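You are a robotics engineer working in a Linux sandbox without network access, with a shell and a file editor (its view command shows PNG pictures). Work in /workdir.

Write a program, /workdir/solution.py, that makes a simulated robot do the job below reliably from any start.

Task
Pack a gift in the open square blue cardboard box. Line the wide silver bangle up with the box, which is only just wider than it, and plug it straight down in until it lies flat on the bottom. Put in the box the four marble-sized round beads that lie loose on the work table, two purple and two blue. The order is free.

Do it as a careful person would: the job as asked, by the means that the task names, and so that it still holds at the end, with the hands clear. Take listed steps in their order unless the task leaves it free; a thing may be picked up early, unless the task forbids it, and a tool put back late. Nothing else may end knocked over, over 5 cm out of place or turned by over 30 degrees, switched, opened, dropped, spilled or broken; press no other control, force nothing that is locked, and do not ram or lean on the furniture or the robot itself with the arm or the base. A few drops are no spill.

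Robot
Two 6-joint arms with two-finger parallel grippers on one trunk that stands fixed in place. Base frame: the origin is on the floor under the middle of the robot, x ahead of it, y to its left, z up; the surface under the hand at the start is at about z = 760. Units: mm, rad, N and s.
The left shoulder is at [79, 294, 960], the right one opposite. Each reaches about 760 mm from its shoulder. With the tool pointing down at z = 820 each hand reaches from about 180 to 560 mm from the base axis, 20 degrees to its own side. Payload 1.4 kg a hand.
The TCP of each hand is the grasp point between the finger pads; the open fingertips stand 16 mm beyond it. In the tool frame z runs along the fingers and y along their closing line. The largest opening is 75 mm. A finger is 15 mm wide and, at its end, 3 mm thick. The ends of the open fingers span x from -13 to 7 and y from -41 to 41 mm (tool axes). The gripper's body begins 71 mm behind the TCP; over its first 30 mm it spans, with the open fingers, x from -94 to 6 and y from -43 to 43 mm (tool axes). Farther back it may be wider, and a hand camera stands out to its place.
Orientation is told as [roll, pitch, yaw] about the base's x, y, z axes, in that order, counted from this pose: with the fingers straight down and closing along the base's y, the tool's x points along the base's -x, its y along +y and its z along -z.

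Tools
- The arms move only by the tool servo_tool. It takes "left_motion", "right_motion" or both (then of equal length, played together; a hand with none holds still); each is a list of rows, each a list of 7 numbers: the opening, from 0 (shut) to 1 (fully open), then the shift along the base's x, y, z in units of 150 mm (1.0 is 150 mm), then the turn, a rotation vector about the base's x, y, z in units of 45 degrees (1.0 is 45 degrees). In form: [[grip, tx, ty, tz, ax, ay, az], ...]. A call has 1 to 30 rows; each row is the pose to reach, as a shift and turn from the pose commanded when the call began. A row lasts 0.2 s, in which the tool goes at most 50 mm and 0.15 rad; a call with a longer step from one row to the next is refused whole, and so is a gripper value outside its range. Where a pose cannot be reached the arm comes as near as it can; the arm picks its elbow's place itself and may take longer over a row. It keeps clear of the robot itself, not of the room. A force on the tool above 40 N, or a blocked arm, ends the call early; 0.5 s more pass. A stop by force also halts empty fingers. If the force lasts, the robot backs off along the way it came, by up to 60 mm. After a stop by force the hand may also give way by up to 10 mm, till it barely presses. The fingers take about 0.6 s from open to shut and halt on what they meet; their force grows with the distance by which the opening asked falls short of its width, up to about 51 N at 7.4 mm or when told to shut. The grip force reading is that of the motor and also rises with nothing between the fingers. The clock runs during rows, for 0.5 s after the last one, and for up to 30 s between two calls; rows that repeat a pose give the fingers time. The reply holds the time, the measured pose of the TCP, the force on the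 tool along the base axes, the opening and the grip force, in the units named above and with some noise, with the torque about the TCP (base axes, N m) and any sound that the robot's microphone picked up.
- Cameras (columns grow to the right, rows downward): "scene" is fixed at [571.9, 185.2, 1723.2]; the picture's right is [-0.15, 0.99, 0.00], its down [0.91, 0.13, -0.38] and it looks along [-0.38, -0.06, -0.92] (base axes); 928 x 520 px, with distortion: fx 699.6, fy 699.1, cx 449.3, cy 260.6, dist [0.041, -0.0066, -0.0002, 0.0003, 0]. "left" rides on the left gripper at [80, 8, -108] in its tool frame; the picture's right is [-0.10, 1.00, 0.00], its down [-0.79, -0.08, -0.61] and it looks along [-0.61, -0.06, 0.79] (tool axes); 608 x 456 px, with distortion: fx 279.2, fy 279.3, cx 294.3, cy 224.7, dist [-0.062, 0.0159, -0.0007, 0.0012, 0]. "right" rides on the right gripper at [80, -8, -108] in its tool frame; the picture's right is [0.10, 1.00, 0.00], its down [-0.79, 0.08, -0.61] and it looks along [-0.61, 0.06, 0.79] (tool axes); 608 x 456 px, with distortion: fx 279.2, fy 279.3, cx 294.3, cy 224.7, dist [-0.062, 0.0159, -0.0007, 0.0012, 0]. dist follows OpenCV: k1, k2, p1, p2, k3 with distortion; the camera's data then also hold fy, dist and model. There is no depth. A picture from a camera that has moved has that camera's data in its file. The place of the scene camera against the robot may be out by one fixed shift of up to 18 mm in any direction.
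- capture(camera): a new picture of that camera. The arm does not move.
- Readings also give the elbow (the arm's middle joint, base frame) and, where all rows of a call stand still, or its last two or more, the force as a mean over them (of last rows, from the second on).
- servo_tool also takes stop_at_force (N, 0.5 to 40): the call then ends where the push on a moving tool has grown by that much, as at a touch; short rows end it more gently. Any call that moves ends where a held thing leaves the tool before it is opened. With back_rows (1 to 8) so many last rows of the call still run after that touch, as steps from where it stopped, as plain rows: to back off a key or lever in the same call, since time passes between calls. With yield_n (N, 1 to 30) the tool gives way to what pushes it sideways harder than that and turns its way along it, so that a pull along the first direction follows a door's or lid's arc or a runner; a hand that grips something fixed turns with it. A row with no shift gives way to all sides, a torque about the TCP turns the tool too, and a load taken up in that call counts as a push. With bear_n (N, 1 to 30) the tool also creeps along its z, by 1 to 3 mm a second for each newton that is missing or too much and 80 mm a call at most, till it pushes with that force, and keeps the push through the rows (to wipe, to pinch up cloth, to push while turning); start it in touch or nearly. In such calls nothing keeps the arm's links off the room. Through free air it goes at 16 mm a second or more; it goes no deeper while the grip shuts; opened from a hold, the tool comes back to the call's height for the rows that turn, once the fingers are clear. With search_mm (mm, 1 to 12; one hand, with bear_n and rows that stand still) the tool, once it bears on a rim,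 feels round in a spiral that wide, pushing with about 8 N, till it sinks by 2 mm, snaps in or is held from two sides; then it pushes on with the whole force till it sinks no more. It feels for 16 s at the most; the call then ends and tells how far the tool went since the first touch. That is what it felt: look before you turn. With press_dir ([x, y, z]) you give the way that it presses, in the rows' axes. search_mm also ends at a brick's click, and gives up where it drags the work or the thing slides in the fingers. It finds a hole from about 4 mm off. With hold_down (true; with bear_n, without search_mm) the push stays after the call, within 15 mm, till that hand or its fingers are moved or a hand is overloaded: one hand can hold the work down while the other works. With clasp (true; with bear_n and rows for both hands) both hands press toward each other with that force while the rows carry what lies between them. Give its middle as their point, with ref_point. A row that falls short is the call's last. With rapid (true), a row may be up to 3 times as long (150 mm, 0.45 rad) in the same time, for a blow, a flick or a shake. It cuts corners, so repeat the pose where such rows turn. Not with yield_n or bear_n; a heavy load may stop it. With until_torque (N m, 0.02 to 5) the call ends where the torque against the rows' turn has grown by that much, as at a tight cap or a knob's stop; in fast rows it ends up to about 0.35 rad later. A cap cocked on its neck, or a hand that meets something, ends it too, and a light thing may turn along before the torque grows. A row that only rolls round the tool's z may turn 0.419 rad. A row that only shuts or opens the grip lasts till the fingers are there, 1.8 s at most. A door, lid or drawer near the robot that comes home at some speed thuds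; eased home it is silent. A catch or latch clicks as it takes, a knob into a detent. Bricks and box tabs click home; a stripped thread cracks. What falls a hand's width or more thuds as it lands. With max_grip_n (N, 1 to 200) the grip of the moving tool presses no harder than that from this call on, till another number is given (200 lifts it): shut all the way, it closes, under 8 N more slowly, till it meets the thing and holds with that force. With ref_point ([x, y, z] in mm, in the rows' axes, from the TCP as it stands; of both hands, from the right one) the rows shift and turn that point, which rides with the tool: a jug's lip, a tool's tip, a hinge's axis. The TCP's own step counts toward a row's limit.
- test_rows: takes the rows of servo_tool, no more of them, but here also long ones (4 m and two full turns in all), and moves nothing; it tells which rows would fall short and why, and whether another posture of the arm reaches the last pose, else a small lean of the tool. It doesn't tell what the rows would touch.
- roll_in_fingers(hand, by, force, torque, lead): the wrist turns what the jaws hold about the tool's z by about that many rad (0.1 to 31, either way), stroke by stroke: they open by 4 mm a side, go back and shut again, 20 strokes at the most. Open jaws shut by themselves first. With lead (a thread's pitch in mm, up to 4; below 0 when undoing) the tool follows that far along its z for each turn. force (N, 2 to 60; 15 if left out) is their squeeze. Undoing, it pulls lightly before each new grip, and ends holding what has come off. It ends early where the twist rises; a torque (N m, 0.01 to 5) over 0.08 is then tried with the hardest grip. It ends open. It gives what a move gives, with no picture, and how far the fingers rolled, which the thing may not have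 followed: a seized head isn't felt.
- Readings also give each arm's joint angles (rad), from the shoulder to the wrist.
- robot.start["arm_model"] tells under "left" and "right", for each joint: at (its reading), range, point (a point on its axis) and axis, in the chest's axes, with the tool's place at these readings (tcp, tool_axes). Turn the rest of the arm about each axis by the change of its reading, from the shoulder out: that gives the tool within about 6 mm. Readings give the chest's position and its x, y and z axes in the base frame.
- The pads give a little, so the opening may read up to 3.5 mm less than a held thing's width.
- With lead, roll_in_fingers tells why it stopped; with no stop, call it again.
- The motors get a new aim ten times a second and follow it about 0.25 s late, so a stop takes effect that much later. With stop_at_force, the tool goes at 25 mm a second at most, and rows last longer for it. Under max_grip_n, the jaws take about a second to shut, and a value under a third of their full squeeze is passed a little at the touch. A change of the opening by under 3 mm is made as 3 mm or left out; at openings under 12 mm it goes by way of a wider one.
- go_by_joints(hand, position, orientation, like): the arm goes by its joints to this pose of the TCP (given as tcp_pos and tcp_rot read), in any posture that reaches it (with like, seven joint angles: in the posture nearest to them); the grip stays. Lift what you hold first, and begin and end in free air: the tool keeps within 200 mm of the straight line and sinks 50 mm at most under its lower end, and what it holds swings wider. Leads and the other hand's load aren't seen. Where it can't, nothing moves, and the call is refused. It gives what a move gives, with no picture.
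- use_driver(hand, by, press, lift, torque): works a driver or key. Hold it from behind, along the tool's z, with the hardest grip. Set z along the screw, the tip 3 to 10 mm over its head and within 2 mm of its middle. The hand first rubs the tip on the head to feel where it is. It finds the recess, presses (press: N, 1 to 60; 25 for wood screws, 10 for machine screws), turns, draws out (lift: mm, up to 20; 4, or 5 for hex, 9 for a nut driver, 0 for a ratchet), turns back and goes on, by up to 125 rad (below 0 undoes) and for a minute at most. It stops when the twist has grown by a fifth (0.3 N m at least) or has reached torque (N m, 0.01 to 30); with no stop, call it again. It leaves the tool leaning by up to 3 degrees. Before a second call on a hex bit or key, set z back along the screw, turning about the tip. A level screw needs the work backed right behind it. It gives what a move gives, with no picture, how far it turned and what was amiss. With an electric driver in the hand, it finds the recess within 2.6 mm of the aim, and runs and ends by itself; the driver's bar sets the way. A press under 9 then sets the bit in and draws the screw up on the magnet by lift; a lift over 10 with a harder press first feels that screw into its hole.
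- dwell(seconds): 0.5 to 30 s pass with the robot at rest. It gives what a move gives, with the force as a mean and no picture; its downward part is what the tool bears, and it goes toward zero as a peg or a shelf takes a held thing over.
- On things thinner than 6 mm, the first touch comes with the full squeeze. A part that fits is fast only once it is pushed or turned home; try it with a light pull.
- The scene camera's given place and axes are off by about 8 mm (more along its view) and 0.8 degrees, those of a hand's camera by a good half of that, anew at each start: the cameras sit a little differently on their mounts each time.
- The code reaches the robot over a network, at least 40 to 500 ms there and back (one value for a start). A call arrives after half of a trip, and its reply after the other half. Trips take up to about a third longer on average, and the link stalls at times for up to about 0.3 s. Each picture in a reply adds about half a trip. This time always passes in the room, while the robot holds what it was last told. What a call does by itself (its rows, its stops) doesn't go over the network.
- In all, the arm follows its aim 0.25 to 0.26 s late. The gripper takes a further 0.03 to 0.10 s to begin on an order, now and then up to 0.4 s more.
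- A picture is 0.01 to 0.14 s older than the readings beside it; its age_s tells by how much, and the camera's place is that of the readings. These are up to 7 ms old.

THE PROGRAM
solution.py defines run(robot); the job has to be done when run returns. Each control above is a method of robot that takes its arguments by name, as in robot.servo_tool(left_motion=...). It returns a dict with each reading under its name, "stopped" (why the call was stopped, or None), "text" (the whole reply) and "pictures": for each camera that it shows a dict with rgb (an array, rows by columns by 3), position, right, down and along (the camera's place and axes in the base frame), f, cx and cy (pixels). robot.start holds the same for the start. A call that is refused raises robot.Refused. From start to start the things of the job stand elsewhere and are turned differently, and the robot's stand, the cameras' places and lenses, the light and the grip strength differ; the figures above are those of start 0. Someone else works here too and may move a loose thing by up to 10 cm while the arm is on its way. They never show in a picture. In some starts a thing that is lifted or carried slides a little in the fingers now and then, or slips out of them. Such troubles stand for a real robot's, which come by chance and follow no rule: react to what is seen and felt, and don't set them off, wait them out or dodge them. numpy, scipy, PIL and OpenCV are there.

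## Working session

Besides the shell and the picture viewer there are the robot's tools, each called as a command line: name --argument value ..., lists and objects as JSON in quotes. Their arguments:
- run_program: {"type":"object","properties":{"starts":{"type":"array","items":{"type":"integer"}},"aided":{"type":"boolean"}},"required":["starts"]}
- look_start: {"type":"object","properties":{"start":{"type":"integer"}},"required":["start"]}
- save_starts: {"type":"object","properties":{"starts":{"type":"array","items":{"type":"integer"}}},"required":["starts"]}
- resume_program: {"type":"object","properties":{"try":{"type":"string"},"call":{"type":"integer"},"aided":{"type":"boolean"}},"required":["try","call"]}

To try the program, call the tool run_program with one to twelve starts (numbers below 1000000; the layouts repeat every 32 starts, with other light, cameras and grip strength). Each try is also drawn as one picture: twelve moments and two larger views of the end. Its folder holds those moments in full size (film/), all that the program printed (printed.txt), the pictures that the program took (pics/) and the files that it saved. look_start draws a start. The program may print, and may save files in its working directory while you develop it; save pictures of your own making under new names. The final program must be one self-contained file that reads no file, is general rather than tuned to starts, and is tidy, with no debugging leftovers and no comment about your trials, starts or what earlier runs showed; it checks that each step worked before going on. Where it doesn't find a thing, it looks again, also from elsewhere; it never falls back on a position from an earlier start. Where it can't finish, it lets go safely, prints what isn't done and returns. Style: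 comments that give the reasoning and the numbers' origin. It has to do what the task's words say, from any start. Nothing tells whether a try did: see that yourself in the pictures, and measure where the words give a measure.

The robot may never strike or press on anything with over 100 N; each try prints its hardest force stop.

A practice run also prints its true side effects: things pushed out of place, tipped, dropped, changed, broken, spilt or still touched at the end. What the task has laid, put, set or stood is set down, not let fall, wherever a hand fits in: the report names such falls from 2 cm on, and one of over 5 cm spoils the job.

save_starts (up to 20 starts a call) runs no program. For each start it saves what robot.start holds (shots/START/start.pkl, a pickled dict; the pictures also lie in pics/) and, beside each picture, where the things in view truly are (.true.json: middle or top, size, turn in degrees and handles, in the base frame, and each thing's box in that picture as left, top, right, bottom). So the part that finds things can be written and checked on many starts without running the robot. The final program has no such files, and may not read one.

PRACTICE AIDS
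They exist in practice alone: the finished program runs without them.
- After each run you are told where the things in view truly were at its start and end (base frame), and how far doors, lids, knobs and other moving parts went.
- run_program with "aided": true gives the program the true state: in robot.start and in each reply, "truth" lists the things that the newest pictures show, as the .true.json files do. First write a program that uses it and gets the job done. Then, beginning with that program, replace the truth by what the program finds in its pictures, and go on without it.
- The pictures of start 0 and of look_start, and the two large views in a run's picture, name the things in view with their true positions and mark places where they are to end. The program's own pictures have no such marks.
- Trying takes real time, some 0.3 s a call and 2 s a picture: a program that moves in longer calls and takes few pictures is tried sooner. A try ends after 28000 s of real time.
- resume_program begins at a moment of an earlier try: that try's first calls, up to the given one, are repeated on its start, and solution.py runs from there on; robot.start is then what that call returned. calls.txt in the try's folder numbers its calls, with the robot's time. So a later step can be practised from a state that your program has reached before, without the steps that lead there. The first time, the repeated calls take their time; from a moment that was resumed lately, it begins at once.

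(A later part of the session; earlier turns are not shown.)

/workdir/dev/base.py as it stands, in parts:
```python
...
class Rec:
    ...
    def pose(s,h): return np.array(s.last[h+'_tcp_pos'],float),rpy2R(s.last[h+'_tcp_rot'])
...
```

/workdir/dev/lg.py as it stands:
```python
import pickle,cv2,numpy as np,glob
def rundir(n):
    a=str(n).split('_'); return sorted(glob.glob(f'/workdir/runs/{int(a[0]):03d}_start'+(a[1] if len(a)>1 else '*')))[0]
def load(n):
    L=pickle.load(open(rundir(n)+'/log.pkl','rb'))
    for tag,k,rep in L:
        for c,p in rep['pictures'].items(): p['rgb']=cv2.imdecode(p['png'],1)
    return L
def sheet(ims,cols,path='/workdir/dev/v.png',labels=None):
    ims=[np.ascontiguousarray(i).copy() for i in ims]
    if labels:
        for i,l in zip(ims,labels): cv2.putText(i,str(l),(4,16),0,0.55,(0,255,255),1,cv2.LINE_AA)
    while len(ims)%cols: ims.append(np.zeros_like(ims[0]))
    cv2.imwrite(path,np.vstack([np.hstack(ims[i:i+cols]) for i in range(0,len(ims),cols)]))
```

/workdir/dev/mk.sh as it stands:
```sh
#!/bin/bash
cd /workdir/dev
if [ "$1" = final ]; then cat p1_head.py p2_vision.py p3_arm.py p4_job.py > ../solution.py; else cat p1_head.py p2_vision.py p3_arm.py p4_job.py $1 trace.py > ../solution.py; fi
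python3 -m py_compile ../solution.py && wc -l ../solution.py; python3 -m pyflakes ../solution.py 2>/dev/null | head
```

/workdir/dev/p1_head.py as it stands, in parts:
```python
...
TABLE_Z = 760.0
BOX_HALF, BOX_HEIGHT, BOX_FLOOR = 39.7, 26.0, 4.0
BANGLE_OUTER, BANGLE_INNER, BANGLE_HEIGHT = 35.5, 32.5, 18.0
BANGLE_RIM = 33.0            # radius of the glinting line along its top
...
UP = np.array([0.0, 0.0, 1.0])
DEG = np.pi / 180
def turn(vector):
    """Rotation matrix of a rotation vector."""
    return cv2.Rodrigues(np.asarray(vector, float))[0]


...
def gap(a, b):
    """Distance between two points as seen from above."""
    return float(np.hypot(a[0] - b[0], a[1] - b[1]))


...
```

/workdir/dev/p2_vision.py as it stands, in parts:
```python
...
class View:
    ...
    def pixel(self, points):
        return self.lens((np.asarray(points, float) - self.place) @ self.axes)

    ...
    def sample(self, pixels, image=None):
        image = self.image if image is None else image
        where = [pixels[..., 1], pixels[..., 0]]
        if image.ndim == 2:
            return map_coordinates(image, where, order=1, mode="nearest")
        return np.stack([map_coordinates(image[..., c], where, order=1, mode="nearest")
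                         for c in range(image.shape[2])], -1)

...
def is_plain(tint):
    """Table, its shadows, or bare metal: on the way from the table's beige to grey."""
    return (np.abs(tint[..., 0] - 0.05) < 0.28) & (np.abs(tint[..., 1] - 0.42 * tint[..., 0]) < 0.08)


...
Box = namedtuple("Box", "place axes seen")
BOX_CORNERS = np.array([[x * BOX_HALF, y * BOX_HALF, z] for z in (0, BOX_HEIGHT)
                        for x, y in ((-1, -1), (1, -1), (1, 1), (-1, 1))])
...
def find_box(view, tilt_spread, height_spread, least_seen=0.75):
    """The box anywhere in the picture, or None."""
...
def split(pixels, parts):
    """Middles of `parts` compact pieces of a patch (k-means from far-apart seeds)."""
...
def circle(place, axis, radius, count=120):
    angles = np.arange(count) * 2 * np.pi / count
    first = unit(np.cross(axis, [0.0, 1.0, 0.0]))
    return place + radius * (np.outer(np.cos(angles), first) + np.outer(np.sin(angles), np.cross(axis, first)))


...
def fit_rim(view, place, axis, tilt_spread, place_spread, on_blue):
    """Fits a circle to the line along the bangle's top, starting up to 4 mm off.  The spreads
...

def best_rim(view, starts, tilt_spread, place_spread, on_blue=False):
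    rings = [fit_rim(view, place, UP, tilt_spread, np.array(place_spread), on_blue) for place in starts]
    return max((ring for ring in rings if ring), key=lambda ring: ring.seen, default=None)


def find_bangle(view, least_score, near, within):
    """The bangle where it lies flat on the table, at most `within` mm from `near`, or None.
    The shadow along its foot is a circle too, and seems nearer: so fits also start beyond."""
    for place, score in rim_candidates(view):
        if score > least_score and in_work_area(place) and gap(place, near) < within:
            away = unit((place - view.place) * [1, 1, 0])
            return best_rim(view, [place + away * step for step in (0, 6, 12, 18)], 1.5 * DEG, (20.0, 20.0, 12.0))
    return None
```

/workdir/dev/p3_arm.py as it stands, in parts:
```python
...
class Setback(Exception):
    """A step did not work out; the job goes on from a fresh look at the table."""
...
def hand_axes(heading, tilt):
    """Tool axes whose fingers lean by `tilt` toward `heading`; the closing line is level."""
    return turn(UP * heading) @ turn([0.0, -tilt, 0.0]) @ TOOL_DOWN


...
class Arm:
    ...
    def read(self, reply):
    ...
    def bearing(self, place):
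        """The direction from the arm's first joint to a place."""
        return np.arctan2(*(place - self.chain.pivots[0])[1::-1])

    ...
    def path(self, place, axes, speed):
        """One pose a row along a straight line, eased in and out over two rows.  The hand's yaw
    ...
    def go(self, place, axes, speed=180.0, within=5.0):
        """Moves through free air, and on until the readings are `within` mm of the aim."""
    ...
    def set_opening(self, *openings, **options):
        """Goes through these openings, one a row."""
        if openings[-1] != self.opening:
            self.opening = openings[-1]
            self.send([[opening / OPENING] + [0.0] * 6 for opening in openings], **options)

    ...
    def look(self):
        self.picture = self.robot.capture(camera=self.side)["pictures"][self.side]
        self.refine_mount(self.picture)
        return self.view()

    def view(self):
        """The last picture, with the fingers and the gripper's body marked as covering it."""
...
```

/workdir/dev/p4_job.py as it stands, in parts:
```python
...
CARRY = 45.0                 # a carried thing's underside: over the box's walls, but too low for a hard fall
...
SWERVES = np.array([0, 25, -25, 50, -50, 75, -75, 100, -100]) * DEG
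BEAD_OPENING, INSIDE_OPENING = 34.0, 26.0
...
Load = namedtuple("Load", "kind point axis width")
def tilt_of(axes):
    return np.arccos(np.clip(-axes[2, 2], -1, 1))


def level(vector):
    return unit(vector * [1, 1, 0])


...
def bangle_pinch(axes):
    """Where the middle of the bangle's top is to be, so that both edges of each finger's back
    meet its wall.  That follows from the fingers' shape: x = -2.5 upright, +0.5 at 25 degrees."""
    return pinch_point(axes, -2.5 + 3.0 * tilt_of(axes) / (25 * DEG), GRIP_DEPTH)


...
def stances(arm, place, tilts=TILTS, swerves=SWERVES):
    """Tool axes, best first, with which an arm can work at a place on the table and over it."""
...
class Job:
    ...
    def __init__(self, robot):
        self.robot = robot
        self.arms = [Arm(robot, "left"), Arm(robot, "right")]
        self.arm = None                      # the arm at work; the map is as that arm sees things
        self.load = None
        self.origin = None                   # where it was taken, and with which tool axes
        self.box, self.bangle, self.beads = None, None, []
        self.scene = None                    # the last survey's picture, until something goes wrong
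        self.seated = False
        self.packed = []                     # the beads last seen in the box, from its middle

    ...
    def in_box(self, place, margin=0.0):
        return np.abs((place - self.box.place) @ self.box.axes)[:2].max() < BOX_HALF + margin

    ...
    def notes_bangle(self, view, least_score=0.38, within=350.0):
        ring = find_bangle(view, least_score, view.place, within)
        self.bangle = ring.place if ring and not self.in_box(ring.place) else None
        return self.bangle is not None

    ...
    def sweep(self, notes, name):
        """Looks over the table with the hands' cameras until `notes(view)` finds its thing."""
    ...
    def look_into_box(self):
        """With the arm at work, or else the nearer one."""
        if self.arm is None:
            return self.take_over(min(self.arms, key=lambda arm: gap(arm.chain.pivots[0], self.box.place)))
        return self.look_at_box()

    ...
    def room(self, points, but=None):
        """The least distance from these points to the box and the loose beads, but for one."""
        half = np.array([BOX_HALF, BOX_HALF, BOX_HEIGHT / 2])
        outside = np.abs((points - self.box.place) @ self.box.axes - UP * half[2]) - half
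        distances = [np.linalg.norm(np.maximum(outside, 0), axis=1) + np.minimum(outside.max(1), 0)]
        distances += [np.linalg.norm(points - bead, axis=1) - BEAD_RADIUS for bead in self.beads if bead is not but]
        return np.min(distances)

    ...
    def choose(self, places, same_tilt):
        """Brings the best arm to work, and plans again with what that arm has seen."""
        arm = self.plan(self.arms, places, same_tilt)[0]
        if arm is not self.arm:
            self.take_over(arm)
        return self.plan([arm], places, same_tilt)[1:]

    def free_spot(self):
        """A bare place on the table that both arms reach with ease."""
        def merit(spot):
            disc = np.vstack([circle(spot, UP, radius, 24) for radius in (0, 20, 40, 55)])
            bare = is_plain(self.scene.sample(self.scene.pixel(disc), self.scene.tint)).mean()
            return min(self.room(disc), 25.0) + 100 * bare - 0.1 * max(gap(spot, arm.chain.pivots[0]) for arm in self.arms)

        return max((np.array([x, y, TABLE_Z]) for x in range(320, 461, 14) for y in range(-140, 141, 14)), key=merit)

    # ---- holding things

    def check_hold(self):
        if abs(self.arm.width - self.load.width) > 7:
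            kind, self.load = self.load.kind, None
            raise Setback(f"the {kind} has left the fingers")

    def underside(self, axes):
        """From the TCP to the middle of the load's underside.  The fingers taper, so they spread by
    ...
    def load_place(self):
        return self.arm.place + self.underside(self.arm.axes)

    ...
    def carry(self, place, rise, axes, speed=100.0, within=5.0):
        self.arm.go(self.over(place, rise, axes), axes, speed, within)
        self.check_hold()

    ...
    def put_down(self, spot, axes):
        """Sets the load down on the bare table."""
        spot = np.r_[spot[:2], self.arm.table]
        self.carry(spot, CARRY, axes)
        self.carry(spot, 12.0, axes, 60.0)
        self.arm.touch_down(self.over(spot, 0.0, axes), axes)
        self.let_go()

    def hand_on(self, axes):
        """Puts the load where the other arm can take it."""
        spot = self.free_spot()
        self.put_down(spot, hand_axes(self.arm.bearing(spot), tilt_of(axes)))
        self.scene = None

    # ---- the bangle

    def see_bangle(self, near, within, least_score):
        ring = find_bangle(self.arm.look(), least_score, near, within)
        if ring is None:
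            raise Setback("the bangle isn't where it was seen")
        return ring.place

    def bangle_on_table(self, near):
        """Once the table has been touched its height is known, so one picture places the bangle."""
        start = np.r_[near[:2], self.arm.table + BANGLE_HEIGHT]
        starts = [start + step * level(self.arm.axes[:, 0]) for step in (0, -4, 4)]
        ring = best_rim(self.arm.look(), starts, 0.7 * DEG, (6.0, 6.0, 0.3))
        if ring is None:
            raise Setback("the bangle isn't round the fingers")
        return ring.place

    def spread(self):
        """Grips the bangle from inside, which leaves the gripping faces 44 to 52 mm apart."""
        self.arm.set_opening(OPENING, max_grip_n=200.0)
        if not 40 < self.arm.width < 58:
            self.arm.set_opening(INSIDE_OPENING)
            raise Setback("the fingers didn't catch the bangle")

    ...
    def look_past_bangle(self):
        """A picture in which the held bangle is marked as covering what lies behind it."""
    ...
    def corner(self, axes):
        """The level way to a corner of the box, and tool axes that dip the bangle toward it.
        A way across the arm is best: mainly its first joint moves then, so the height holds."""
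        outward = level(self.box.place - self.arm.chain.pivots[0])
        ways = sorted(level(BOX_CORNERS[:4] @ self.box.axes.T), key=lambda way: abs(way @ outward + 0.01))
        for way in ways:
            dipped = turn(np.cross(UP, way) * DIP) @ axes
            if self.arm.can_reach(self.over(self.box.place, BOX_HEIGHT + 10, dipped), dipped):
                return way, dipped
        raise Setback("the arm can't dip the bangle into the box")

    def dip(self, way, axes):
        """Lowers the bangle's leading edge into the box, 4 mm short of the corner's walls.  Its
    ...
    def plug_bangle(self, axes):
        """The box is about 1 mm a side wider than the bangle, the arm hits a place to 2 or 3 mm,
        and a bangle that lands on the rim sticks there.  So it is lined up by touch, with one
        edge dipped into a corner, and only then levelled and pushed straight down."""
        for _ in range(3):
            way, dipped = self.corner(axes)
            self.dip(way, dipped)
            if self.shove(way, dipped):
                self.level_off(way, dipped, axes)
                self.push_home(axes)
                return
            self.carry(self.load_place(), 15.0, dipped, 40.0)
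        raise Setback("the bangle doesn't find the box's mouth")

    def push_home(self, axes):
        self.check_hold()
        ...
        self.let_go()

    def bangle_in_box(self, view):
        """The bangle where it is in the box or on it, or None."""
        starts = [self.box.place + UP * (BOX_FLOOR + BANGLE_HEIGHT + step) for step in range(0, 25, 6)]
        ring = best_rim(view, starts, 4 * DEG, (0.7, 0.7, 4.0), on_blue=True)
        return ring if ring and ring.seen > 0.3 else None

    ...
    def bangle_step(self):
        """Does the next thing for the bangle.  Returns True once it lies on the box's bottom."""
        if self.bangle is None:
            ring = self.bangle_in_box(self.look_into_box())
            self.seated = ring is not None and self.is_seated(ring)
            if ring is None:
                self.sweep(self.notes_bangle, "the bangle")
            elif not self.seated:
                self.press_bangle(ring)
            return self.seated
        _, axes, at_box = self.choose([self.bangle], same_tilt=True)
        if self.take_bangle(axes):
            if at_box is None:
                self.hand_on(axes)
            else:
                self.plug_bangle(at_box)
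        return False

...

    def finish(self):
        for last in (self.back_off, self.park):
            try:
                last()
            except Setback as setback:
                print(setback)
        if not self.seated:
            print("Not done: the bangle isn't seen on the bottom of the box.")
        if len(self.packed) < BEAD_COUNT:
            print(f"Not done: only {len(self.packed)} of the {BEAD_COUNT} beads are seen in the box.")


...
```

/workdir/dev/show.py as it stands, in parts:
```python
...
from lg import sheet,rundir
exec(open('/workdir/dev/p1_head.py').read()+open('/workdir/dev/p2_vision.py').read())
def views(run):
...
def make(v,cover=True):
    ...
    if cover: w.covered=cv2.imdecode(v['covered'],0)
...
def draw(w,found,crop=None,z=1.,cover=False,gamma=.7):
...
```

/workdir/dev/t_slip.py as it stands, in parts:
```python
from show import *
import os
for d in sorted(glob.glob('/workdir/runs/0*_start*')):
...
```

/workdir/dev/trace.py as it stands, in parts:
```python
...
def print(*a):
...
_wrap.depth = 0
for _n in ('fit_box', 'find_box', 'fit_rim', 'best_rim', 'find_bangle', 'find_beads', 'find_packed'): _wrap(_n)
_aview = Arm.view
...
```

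```bash
cd /workdir/dev; cat > perch.py <<'E'
from show import *
def items(runs):
    for run in runs:
        V,log=views(run); T={e[1]:e[3].get('truth') or [] for e in log[1:] if e[0]=='capture'}
        for n,v in sorted(V.items()):
            b=v.get('before',v); boxes=[x for k,x in b['found'] if k=='Box']; t=T.get(n,[])
            tb=[x for x in t if x['name']=='gift box']; tr=[x for x in t if x['name']=='silver bangle']
            if not boxes or not tb or not tr: continue
            if v['info'] and v['info']['width']<70: continue
            if gap(tb[0]['centre'],tr[0]['centre'])>80: continue
            yield run,n,b,Box(*boxes[-1]),tb[0],tr[0]
if __name__=='__main__':
    ims=[];lab=[]
    for run in ('27_1','27_2','27_4','27_5','27_6','27_7'):
        got=set()
        for _,n,b,box,tb,tr in items([run]):
            sc=b['pic']['f']>500
            if sc in got or tr.get('tilt',0)<3: continue
            got.add(sc); w=make(b); c=w.pixel(box.place+UP*20).astype(int); h=60 if sc else 120
            c=np.clip(c,h,w.size-h)
            print(run,n,np.array(tr['centre'])-tb['centre'],{k:v for k,v in tr.items() if k not in('name','centre','box_px')})
            ims.append(draw(w,[],(c[0]-h,c[1]-h,c[0]+h,c[1]+h),180/h)); lab.append(f'{run} {n}')
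    sheet(ims,4,labels=lab)
E
python3 perch.py
```

```text
27_1 29 [-28.  50.  11.] {'size': [71.0, 71.0, 18.0], 'yaw': -11.0, 'tilt': 27, 'foot_top_z': [753.0, 815.0]}
27_1 33 [-28.  50.  11.] {'size': [71.0, 71.0, 18.0], 'yaw': -11.0, 'tilt': 27, 'foot_top_z': [753.0, 815.0]}
27_2 32 [ 1.  2. 14.] {'size': [71.0, 71.0, 18.0], 'yaw': -63.0, 'tilt': 24, 'foot_top_z': [763.0, 811.0]}
27_2 34 [ 1.  2. 14.] {'size': [71.0, 71.0, 18.0], 'yaw': -63.0, 'tilt': 24, 'foot_top_z': [763.0, 811.0]}
27_4 34 [ 3. 14. 13.] {'size': [71.0, 71.0, 18.0], 'yaw': -173.0, 'tilt': 23, 'foot_top_z': [760.0, 812.0]}
27_4 36 [ 3. 14. 13.] {'size': [71.0, 71.0, 18.0], 'yaw': -173.0, 'tilt': 23, 'foot_top_z': [760.0, 812.0]}
27_5 30 [ 1. 18. 14.] {'size': [71.0, 71.0, 18.0], 'yaw': -69.0, 'tilt': 25, 'foot_top_z': [759.0, 815.0]}
27_5 32 [ 1. 18. 14.] {'size': [71.0, 71.0, 18.0], 'yaw': -69.0, 'tilt': 25, 'foot_top_z': [759.0, 815.0]}
27_6 58 [-1.  0. 16.] {'size': [71.0, 71.0, 18.0], 'yaw': 35.0, 'tilt': 10, 'foot_top_z': [774.0, 804.0]}
27_7 30 [ 1.  2. 14.] {'size': [71.0, 71.0, 18.0], 'yaw': 167.0, 'tilt': 13, 'foot_top_z': [767.0, 807.0]}
27_7 32 [ 1.  2. 14.] {'size': [71.0, 71.0, 18.0], 'yaw': 167.0, 'tilt': 13, 'foot_top_z': [767.0, 807.0]}
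```

View /workdir/dev/v.png

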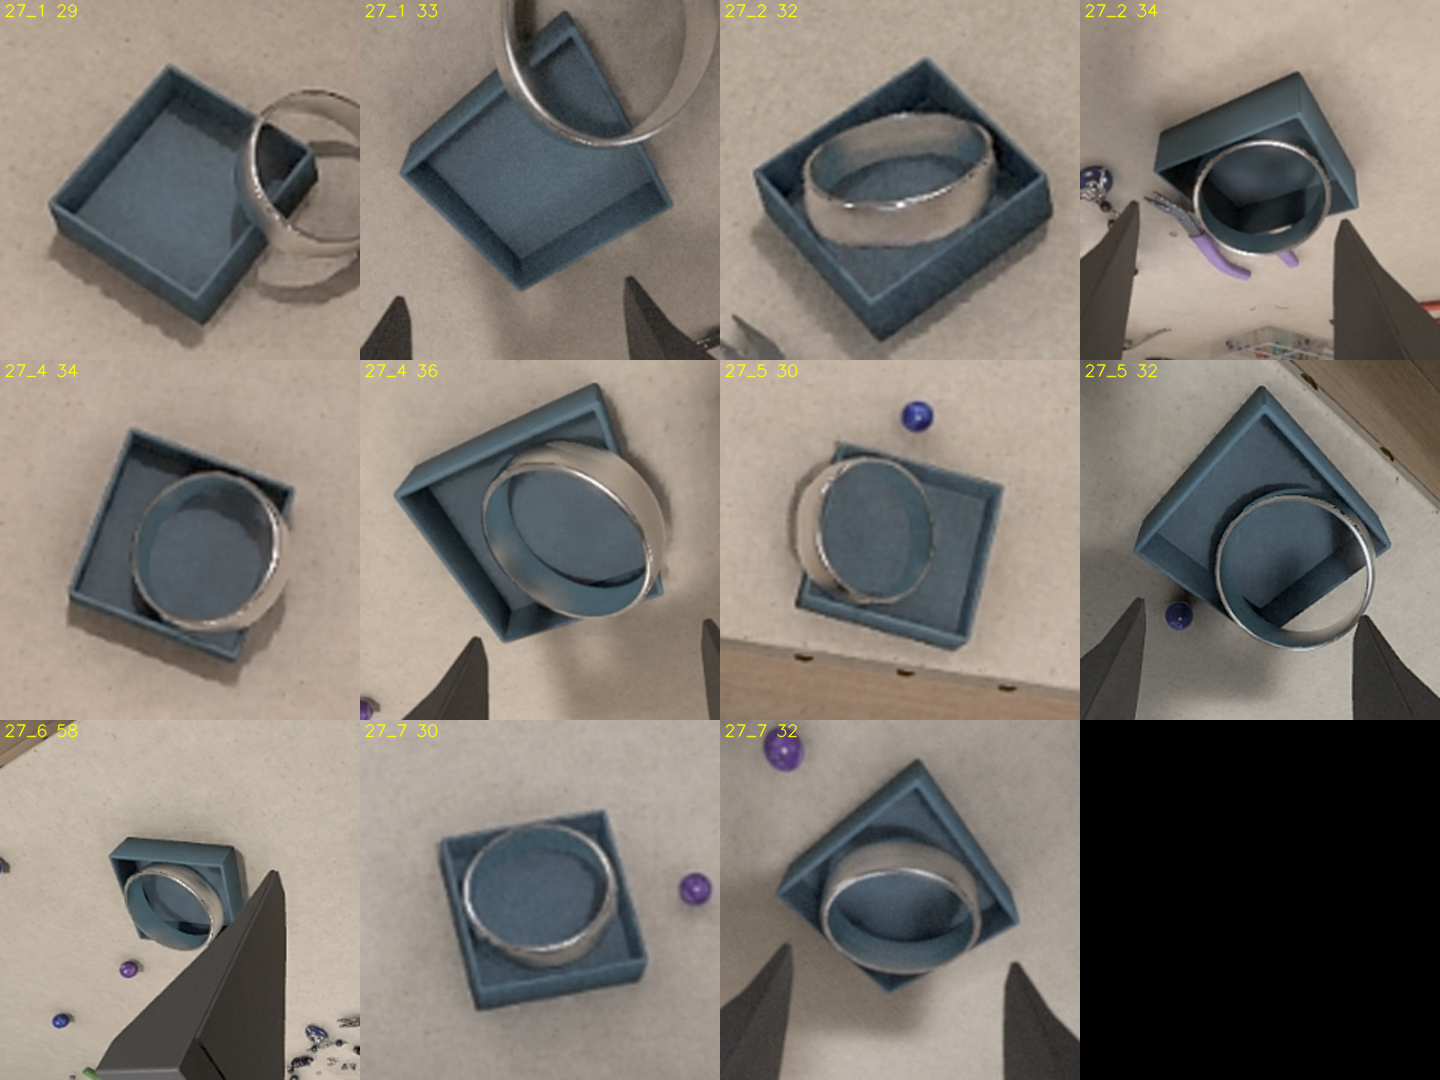

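```bash
cd /workdir/dev; cat > t_tilt.py <<'E'
from perch import *
import time
def find_leaning_bangle(view, box):
    red = np.log(cv2.GaussianBlur(view.image[..., 0], (0, 0), 0.7) + 12)
    scale = view.scale(box.place + UP * BOX_HEIGHT)
    lines = cv2.morphologyEx(red, cv2.MORPH_TOPHAT, np.ones((1 + 2 * round(1.5 * scale),) * 2))
    lines = cv2.GaussianBlur(np.minimum(lines / 0.4, 1.0) * (view.covered == 0), (0, 0), 1.3 * scale)
    shifts = np.mgrid[-72:73:3, -72:73:3, 2:27:11].reshape(3, -1).T
    starts = []
    for lean, count in ((0, 1), (10 * DEG, 6), (20 * DEG, 12), (30 * DEG, 18)):
        for heading in np.arange(count) * 2 * np.pi / count:
            axis = turn(UP * heading) @ turn([0.0, lean, 0.0]) @ UP
            tops = box.place + shifts + UP * (BANGLE_HEIGHT * np.cos(lean) + BANGLE_RIM * np.sin(lean))
            score = view.sample(view.pixel(tops[:, None] + circle(np.zeros(3), axis, BANGLE_RIM, 36)), lines).mean(1)
            starts.append((score.max(), tops[np.argmax(score)], axis))
    starts.sort(key=lambda start: -start[0])
    rings = [fit_rim(view, top, axis, 10 * DEG, np.full(3, 10.0), True) for _, top, axis in starts[:6]]
    return max((ring for ring in rings if ring), key=lambda ring: ring.seen, default=None), starts[0][0]
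if __name__=='__main__':
  last=None
  for run,n,b,box,tb,tr in items(sys.argv[1:]):
    if b['pic']['f']>500: continue
    key=(run,tuple(tr['centre']))
    if key==last: continue
    last=key
    w=make(b); t=time.process_time(); r,s=find_leaning_bangle(w,box); t=time.process_time()-t
    true=np.array(tr['centre'])-tb['centre']+UP*13
    print(run,n,'true',true,tr.get('tilt',0),'| est',r and ((r.place-r.axis*9-box.place).round(),round(np.arccos(r.axis[2])/DEG),round(float(r.seen),2)),round(float(s),2),f'{t:.1f}s')
E
python3 t_tilt.py 27_1 27_2 27_4 27_5 27_6 27_7 20_38 20_42 25_47 25_36
```

```text
27_1 33 true [-28.  50.  24.] 27 | est (array([-28.,  50.,  23.]), 35, 0.31) 0.27 1.0s
27_1 60 true [-57.  47.  22.] 24 | est (array([-55.,  48.,  23.]), 28, 0.29) 0.21 1.3s
27_1 123 true [-46.  43.  23.] 26 | est (array([-40.,  38.,  10.]), 24, 0.34) 0.31 1.1s
27_1 177 true [ 0.  0. 24.] 20 | est (array([ 1., -0., 25.]), 20, 0.69) 0.4 0.9s
27_1 193 true [ 0.  0. 14.] 1 | est (array([-0., -1., 14.]), 1, 0.95) 0.47 0.9s
27_2 34 true [ 1.  2. 27.] 24 | est (array([-0., -0., 29.]), 23, 0.67) 0.44 1.1s
27_4 36 true [ 3. 14. 26.] 23 | est (array([ 3., 14., 27.]), 24, 0.39) 0.28 1.1s
27_5 32 true [ 1. 18. 27.] 25 | est (array([-1., 19., 29.]), 26, 0.61) 0.37 1.0s
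27_6 58 true [-1.  0. 29.] 10 | est (array([-5.,  9., 38.]), 13, 0.25) 0.13 1.4s
27_6 73 true [ 1.  1. 15.] 4 | est (array([ 0.,  0., 15.]), 4, 0.93) 0.42 1.0s
27_6 88 true [ 0.  0. 13.] 0 | est (array([-0.,  1., 13.]), 1, 0.92) 0.51 0.9s
27_7 32 true [ 1.  2. 27.] 13 | est (array([-0.,  0., 29.]), 12, 0.51) 0.26 1.2s
20_38 46 true [ 2. -1. 24.] 19 | est (array([ 1., -0., 25.]), 17, 0.78) 0.59 0.8s
20_38 61 true [ 1. -1. 24.] 19 | est (array([ 1., -0., 24.]), 18, 0.78) 0.57 0.9s
20_38 74 true [ 1.  0. 24.] 19 | est (array([ 1., -0., 24.]), 18, 0.77) 0.56 0.9s
20_38 88 true [ 1.  0. 24.] 18 | est (array([ 0., -0., 24.]), 18, 0.78) 0.55 0.9s
20_38 102 true [ 1.  0. 24.] 18 | est (array([ 1., -0., 24.]), 19, 0.77) 0.55 0.9s
20_38 118 true [ 0. -1. 24.] 18 | est (array([ 1., -0., 24.]), 18, 0.78) 0.54 1.0s
20_38 131 true [ 0. -1. 23.] 18 | est (array([ 1., -0., 24.]), 18, 0.79) 0.55 1.0s
20_38 145 true [ 1.  0. 13.] 0 | est (array([ 0., -1., 13.]), 1, 0.93) 0.53 0.9s
20_38 242 true [ 0.  0. 13.] 0 | est (array([ 0., -0., 13.]), 0, 0.97) 0.49 1.1s
20_42 53 true [ 2. -1. 24.] 19 | est (array([ 1., -1., 24.]), 18, 0.78) 0.5 0.9s
20_42 67 true [ 1. -1. 24.] 18 | est (array([ 1., -0., 24.]), 18, 0.79) 0.51 0.9s
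20_42 80 true [ 2. -1. 24.] 18 | est (array([ 1., -1., 24.]), 19, 0.81) 0.52 0.9s
20_42 93 true [ 1.  0. 24.] 18 | est (array([ 1., -0., 25.]), 19, 0.79) 0.5 0.9s
20_42 107 true [ 1. -1. 23.] 18 | est (array([ 1., -0., 24.]), 18, 0.79) 0.51 1.0s
20_42 120 true [ 1.  0. 24.] 18 | est (array([ 0., -0., 24.]), 18, 0.8) 0.47 0.9s
20_42 135 true [ 0.  0. 13.] 0 | est (array([ 1., -1., 12.]), 1, 0.94) 0.47 0.9s
20_42 246 true [ 0.  0. 13.] 0 | est (array([ 0., -0., 13.]), 0, 0.96) 0.6 1.0s
25_47 47 true [-1.  0. 13.] 0 | est (array([-1.,  0., 12.]), 1, 0.9) 0.64 1.3s
25_47 217 true [ 0.  0. 13.] 0 | est (array([-0.,  0., 12.]), 0, 0.92) 0.68 1.0s
25_36 42 true [ 0.  0. 13.] 0 | est (array([-0.,  1., 13.]), 1, 0.88) 0.5 0.9s
25_36 158 true [ 0.  0. 13.] 0 | est (array([-0.,  0., 13.]), 0, 0.93) 0.52 1.0s
```

```bash
cd /workdir/dev; cp p4_job.py p4_v6.py; cp p2_vision.py p2_v6.py; python3 - <<'E'
s=open('p2_vision.py').read()
a=s.index('def best_rim('); b=s.index('def find_bangle(')
s=s[:a]+'''def best_rim(view, starts, tilt_spread, place_spread, on_blue=False):
    """The best fit from several starts, each a place and an axis."""
    rings = [fit_rim(view, *start, tilt_spread, np.array(place_spread), on_blue) for start in starts]
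    return max((ring for ring in rings if ring), key=lambda ring: ring.seen, default=None)


'''+s[b:]
s=s.replace("best_rim(view, [place + away * step for step in (0, 6, 12, 18)], 1.5 * DEG, (20.0, 20.0, 12.0))","best_rim(view, [(place + away * step, UP) for step in (0, 6, 12, 18)], 1.5 * DEG, (20.0, 20.0, 12.0))")
s=s.rstrip('\n')+'''


def find_bangle_at_box(view, box):
    """The bangle where it is in the box, on it or against it, or None.  It may lean by up to 30
    degrees, with its lowest point anywhere from the table to the box's rim.  All such poses are
    tried on a map of thin light lines, and the best are fitted."""
    scale = view.scale(box.place + UP * BOX_HEIGHT)
    red = np.log(cv2.GaussianBlur(view.image[..., 0], (0, 0), 0.7) + 12)
    lines = cv2.morphologyEx(red, cv2.MORPH_TOPHAT, np.ones((1 + 2 * round(1.5 * scale),) * 2))
    lines = cv2.GaussianBlur(np.minimum(lines / 0.4, 1.0) * (view.covered == 0), (0, 0), 1.3 * scale)
    shifts, poses = np.mgrid[-72:73:3, -72:73:3, 2:BOX_HEIGHT:11].reshape(3, -1).T, []
    for lean, count in ((0.0, 1), (10 * DEG, 6), (20 * DEG, 12), (30 * DEG, 18)):
        tops = box.place + shifts + UP * (BANGLE_HEIGHT * np.cos(lean) + BANGLE_RIM * np.sin(lean))
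        for heading in np.arange(count) * 2 * np.pi / count:
            axis = turn(UP * heading) @ turn([0.0, lean, 0.0]) @ UP
            score = view.sample(view.pixel(tops[:, None] + circle(np.zeros(3), axis, BANGLE_RIM, 36)), lines).mean(1)
            poses.append((score.max(), (tops[np.argmax(score)], axis)))
    poses.sort(key=lambda pose: -pose[0])
    ring = best_rim(view, [pose for _, pose in poses[:6]], 10 * DEG, (10.0, 10.0, 10.0), on_blue=True)
    return ring if ring and ring.seen > 0.2 else None
'''
open('p2_vision.py','w').write(s)

s=open('p4_job.py').read()
s=s.replace("starts = [start + step * level(self.arm.axes[:, 0]) for step in (0, -4, 4)]","starts = [(start + step * level(self.arm.axes[:, 0]), UP) for step in (0, -4, 4)]")
s=s.replace("self.bangle = ring.place if ring and not self.in_box(ring.place) else None","# One that lies flat is at least 25 mm off, even at a corner.\n        self.bangle = ring.place if ring and not self.in_box(ring.place, 22.0) else None")
s=s.replace('''        self.seated = False
''','''        self.shoved = np.zeros(3)            # the sum of the ways that the box was shoved
        self.seated = False
''')
s=s.replace('''        A way across the arm is best: mainly its first joint moves then, so the height holds."""
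        outward = level(self.box.place - self.arm.chain.pivots[0])
        ways = sorted(level(BOX_CORNERS[:4] @ self.box.axes.T), key=lambda way: abs(way @ outward + 0.01))
        for way in ways:
''','''        A way across the arm is best: mainly its first joint moves then, so the height holds.
        Each try shifts the box by about 15 mm, so a second one goes back the other way."""
        outward = level(self.box.place - self.arm.chain.pivots[0])
        ways = level(BOX_CORNERS[:4] @ self.box.axes.T)
        for way in sorted(ways, key=lambda way: abs(way @ outward + 0.01) + 0.1 * way @ self.shoved):
''')
s=s.replace('''            self.dip(way, dipped)
''','''            self.dip(way, dipped)
            self.shoved += way
''')
a=s.index('    def bangle_in_box(self'); b=s.index('        _, axes, at_box = self.choose([self.bangle]')
s=s[:a]+'''    def is_sunk(self, ring, height, lean):
        """Whether the bangle is in the box, within these limits of lying flat on its bottom."""
        offset = ring.place - self.box.place - UP * (BOX_FLOOR + BANGLE_HEIGHT)
        print(f"seat {offset.round(1)} lean {np.arccos(ring.axis[2]) / DEG:.1f} seen {ring.seen:.2f}")
        return ring.seen > 0.6 and np.hypot(*offset[:2]) < 6 and offset[2] < height and ring.axis[2] > np.cos(lean)

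    def grip_at_box(self, ring):
        """Grips a bangle that may lean, with the closing line along its level diameter.
        Returns the tool axes of the grip, and those that would hold the bangle level."""
        arm = self.arm

        def righted(axes):
            return turn(np.cross(ring.axis, UP)) @ axes

        def misfit(axes):
            up = righted(axes)[2]
            return max(abs(up[1]) + 0.5 * abs(up[0] + np.sin(12 * DEG)), 0.08)

        axes = min(stances(arm, ring.place), key=misfit, default=None)
        if axes is None:
            raise Setback(f"the {arm.side} arm doesn't reach the bangle")
        for height in (40.0, 25.0):
            arm.go(ring.place + ring.axis * height - axes @ bangle_pinch(righted(axes)), axes, 60.0)
            ring = find_bangle_at_box(arm.look(), self.box)
            if ring is None:
                raise Setback("the bangle isn't at the box")
        arm.set_opening(INSIDE_OPENING)
        arm.go(ring.place - axes @ bangle_pinch(righted(axes)), axes, 40.0, np.inf)
        point, axis = arm.axes.T @ (ring.place - arm.place) * [1, 0, 1], arm.axes.T @ ring.axis
        self.spread()
        self.load = Load("bangle", point, axis, arm.width)
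        return axes, righted(axes)

    def right_bangle(self, ring):
        """A bangle that only stands too high is pushed home.  One that leans would jam under a push,
        so it is lifted off for a new start, unless it is so fast that the box comes along."""
        loose = not self.is_sunk(ring, 12.0, 8 * DEG)
        axes, righted = self.grip_at_box(ring)
        spot = self.free_spot()
        self.origin = spot, hand_axes(self.arm.bearing(spot), tilt_of(righted))
        if loose:
            self.carry(np.r_[self.load_place()[:2], self.arm.table], CARRY, axes, 40.0)
            box = find_box(self.look_past_bangle(), 5 * DEG, 25.0, 0.5)
            loose = box is not None and box.place[2] < self.arm.table + 12
            print("loose", loose, box and box.place[2] - self.arm.table)
        if loose:
            self.hand_on(righted)
        else:
            self.push_home(righted)

    def bangle_step(self):
        """Does the next thing for the bangle.  Returns True once it lies on the box's bottom."""
        if self.bangle is None:
            view = self.look_into_box()
            ring = find_bangle_at_box(view, self.box)
            # A picture tells its height to about 1 mm and its lean to about 2 degrees.
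            self.seated = ring is not None and self.is_sunk(ring, 2.2, 3.5 * DEG)
            if ring is None:
                self.sweep(self.notes_bangle, "the bangle")
            elif not self.seated:
                self.right_bangle(ring)
            return self.seated
'''+s[b:]
open('p4_job.py','w').write(s)
s=open('trace.py').read()
s=s.replace("'find_packed')","'find_packed', 'find_bangle_at_box')")
open('trace.py','w').write(s)
E
cat > t_empty.py <<'E'
from show import *
# false alarms: open-hand views of an empty box with the bangle far off
import os
out=[]
for d in sorted(glob.glob('/workdir/runs/025_start*')+glob.glob('/workdir/runs/020_start*')):
    name=os.path.basename(d); run=f'{int(name[:3])}_{name.split("start")[1]}'; V,log=views(run)
    for n,v in sorted(V.items())[:4]:
        b=v.get('before'); 
        if not b: continue
        boxes=[x for k,x in b['found'] if k=='Box']
        if not boxes: continue
        import builtins
        r=FB(make(b),Box(*boxes[-1])) if 0 else None
        w=make(b); box=Box(*boxes[-1]); r=find(w,box)
        out.append((run,n,r and round(float(r.seen),2),r and (r.place-box.place).round()))
print(out)
E
sed -i 's/^import os$/import os\nsrc=open("p2_vision.py").read(); exec(src[src.index("def find_bangle_at_box"):].replace("find_bangle_at_box","find").replace("> 0.2 else","> 0.0 else"))/' t_empty.py; python3 t_empty.py | sed 's/array//g'
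```

```text
[('20_38', 6, None, None), ('20_38', 9, None, None), ('20_39', 6, 0.11, ([-9., 17., 33.])), ('20_39', 8, 0.07, ([-10.,  10.,  41.])), ('20_40', 6, 0.08, ([69., 39., 56.])), ('20_40', 8, 0.12, ([69., 43., 52.])), ('20_41', 6, 0.19, ([ 68., -59.,  55.])), ('20_41', 8, 0.15, ([71., 69., 33.])), ('20_42', 6, 0.13, ([67., 34., 55.])), ('20_42', 8, 0.13, ([61., 28., 61.])), ('20_43', 6, None, None), ('20_43', 8, None, None), ('25_32', 6, 0.13, ([70., 72., 52.])), ('25_32', 8, 0.11, ([73., 74., 54.])), ('25_33', 6, None, None), ('25_33', 8, 0.04, ([-8., 17., 35.])), ('25_35', 6, 0.1, ([-19.,  27.,  39.])), ('25_35', 8, 0.18, ([ 69., -63.,  62.])), ('25_36', 6, None, None), ('25_36', 8, None, None), ('25_37', 6, 0.12, ([-21., -22.,  62.])), ('25_37', 8, 0.1, ([-10., -11.,  39.])), ('25_44', 6, 0.09, ([ 2., 20., 39.])), ('25_44', 8, None, None), ('25_45', 6, 0.12, ([ 73., -62.,  56.])), ('25_45', 8, 0.12, ([ 71., -58.,  56.])), ('25_46', 6, None, None), ('25_46', 8, 0.11, ([ 73., -61.,  54.])), ('25_47', 6, 0.12, ([74.,  1., 32.])), ('25_47', 8, 0.15, ([66.,  9., 59.]))]
```

```bash
cd /workdir/dev; python3 - <<'E'
s=open('p2_vision.py').read()
s=s.replace("    return ring if ring and ring.seen > 0.2 else None","    # The box's own edges make up to a fifth of a rim.\n    return ring if ring and ring.seen > 0.22 else None")
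open('p2_vision.py','w').write(s)
s=open('p4_job.py').read()
a=s.index('    def free_spot(self'); b=s.index('    # ---- holding things')
s=s[:a]+'''    def free_spot(self, axes):
        """A bare place on the table that both arms reach with ease, and tool axes for the working
        arm to put its load there, which it holds level with `axes`."""
        def merit(spot):
            disc = np.vstack([circle(spot, UP, radius, 24) for radius in (0, 20, 40, 55)])
            bare = is_plain(self.scene.sample(self.scene.pixel(disc), self.scene.tint)).mean()
            return min(self.room(disc), 25.0) + 100 * bare - 0.1 * max(gap(spot, arm.chain.pivots[0]) for arm in self.arms)

        spots = [np.array([x, y, TABLE_Z]) for x in range(320, 461, 14) for y in range(-140, 141, 14)]
        for spot in sorted(spots, key=merit, reverse=True):
            for there in stances(self.arm, spot, [min(tilt_of(axes), 30 * DEG)], SWERVES[:1]):
                return spot, there
        raise Setback(f"the {self.arm.side} arm reaches no free place")

'''+s[b:]
a=s.index('    def hand_on(self'); b=s.index('    # ---- the bangle')
s=s[:a]+'''    def put_aside(self, axes):
        """Puts the load where either arm can take it anew."""
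        self.put_down(*self.free_spot(axes))
        self.scene = None

'''+s[b:]
s=s.replace("self.hand_on(","self.put_aside(")
s=s.replace('''        spot = self.free_spot()
        self.origin = spot, hand_axes(self.arm.bearing(spot), tilt_of(righted))
''','''        self.origin = self.free_spot(righted)
''')
s=s.replace('''    def finish(self):
        for last in (self.back_off, self.park):
''','''    def put_down_here(self):
        if self.load is not None:
            self.put_down(self.load_place(), self.arm.axes)

    def finish(self):
        for last in (self.back_off, self.put_down_here, self.park):
''')
open('p4_job.py','w').write(s)
E
./mk.sh inject.py
```

```text
1649 ../solution.py
```

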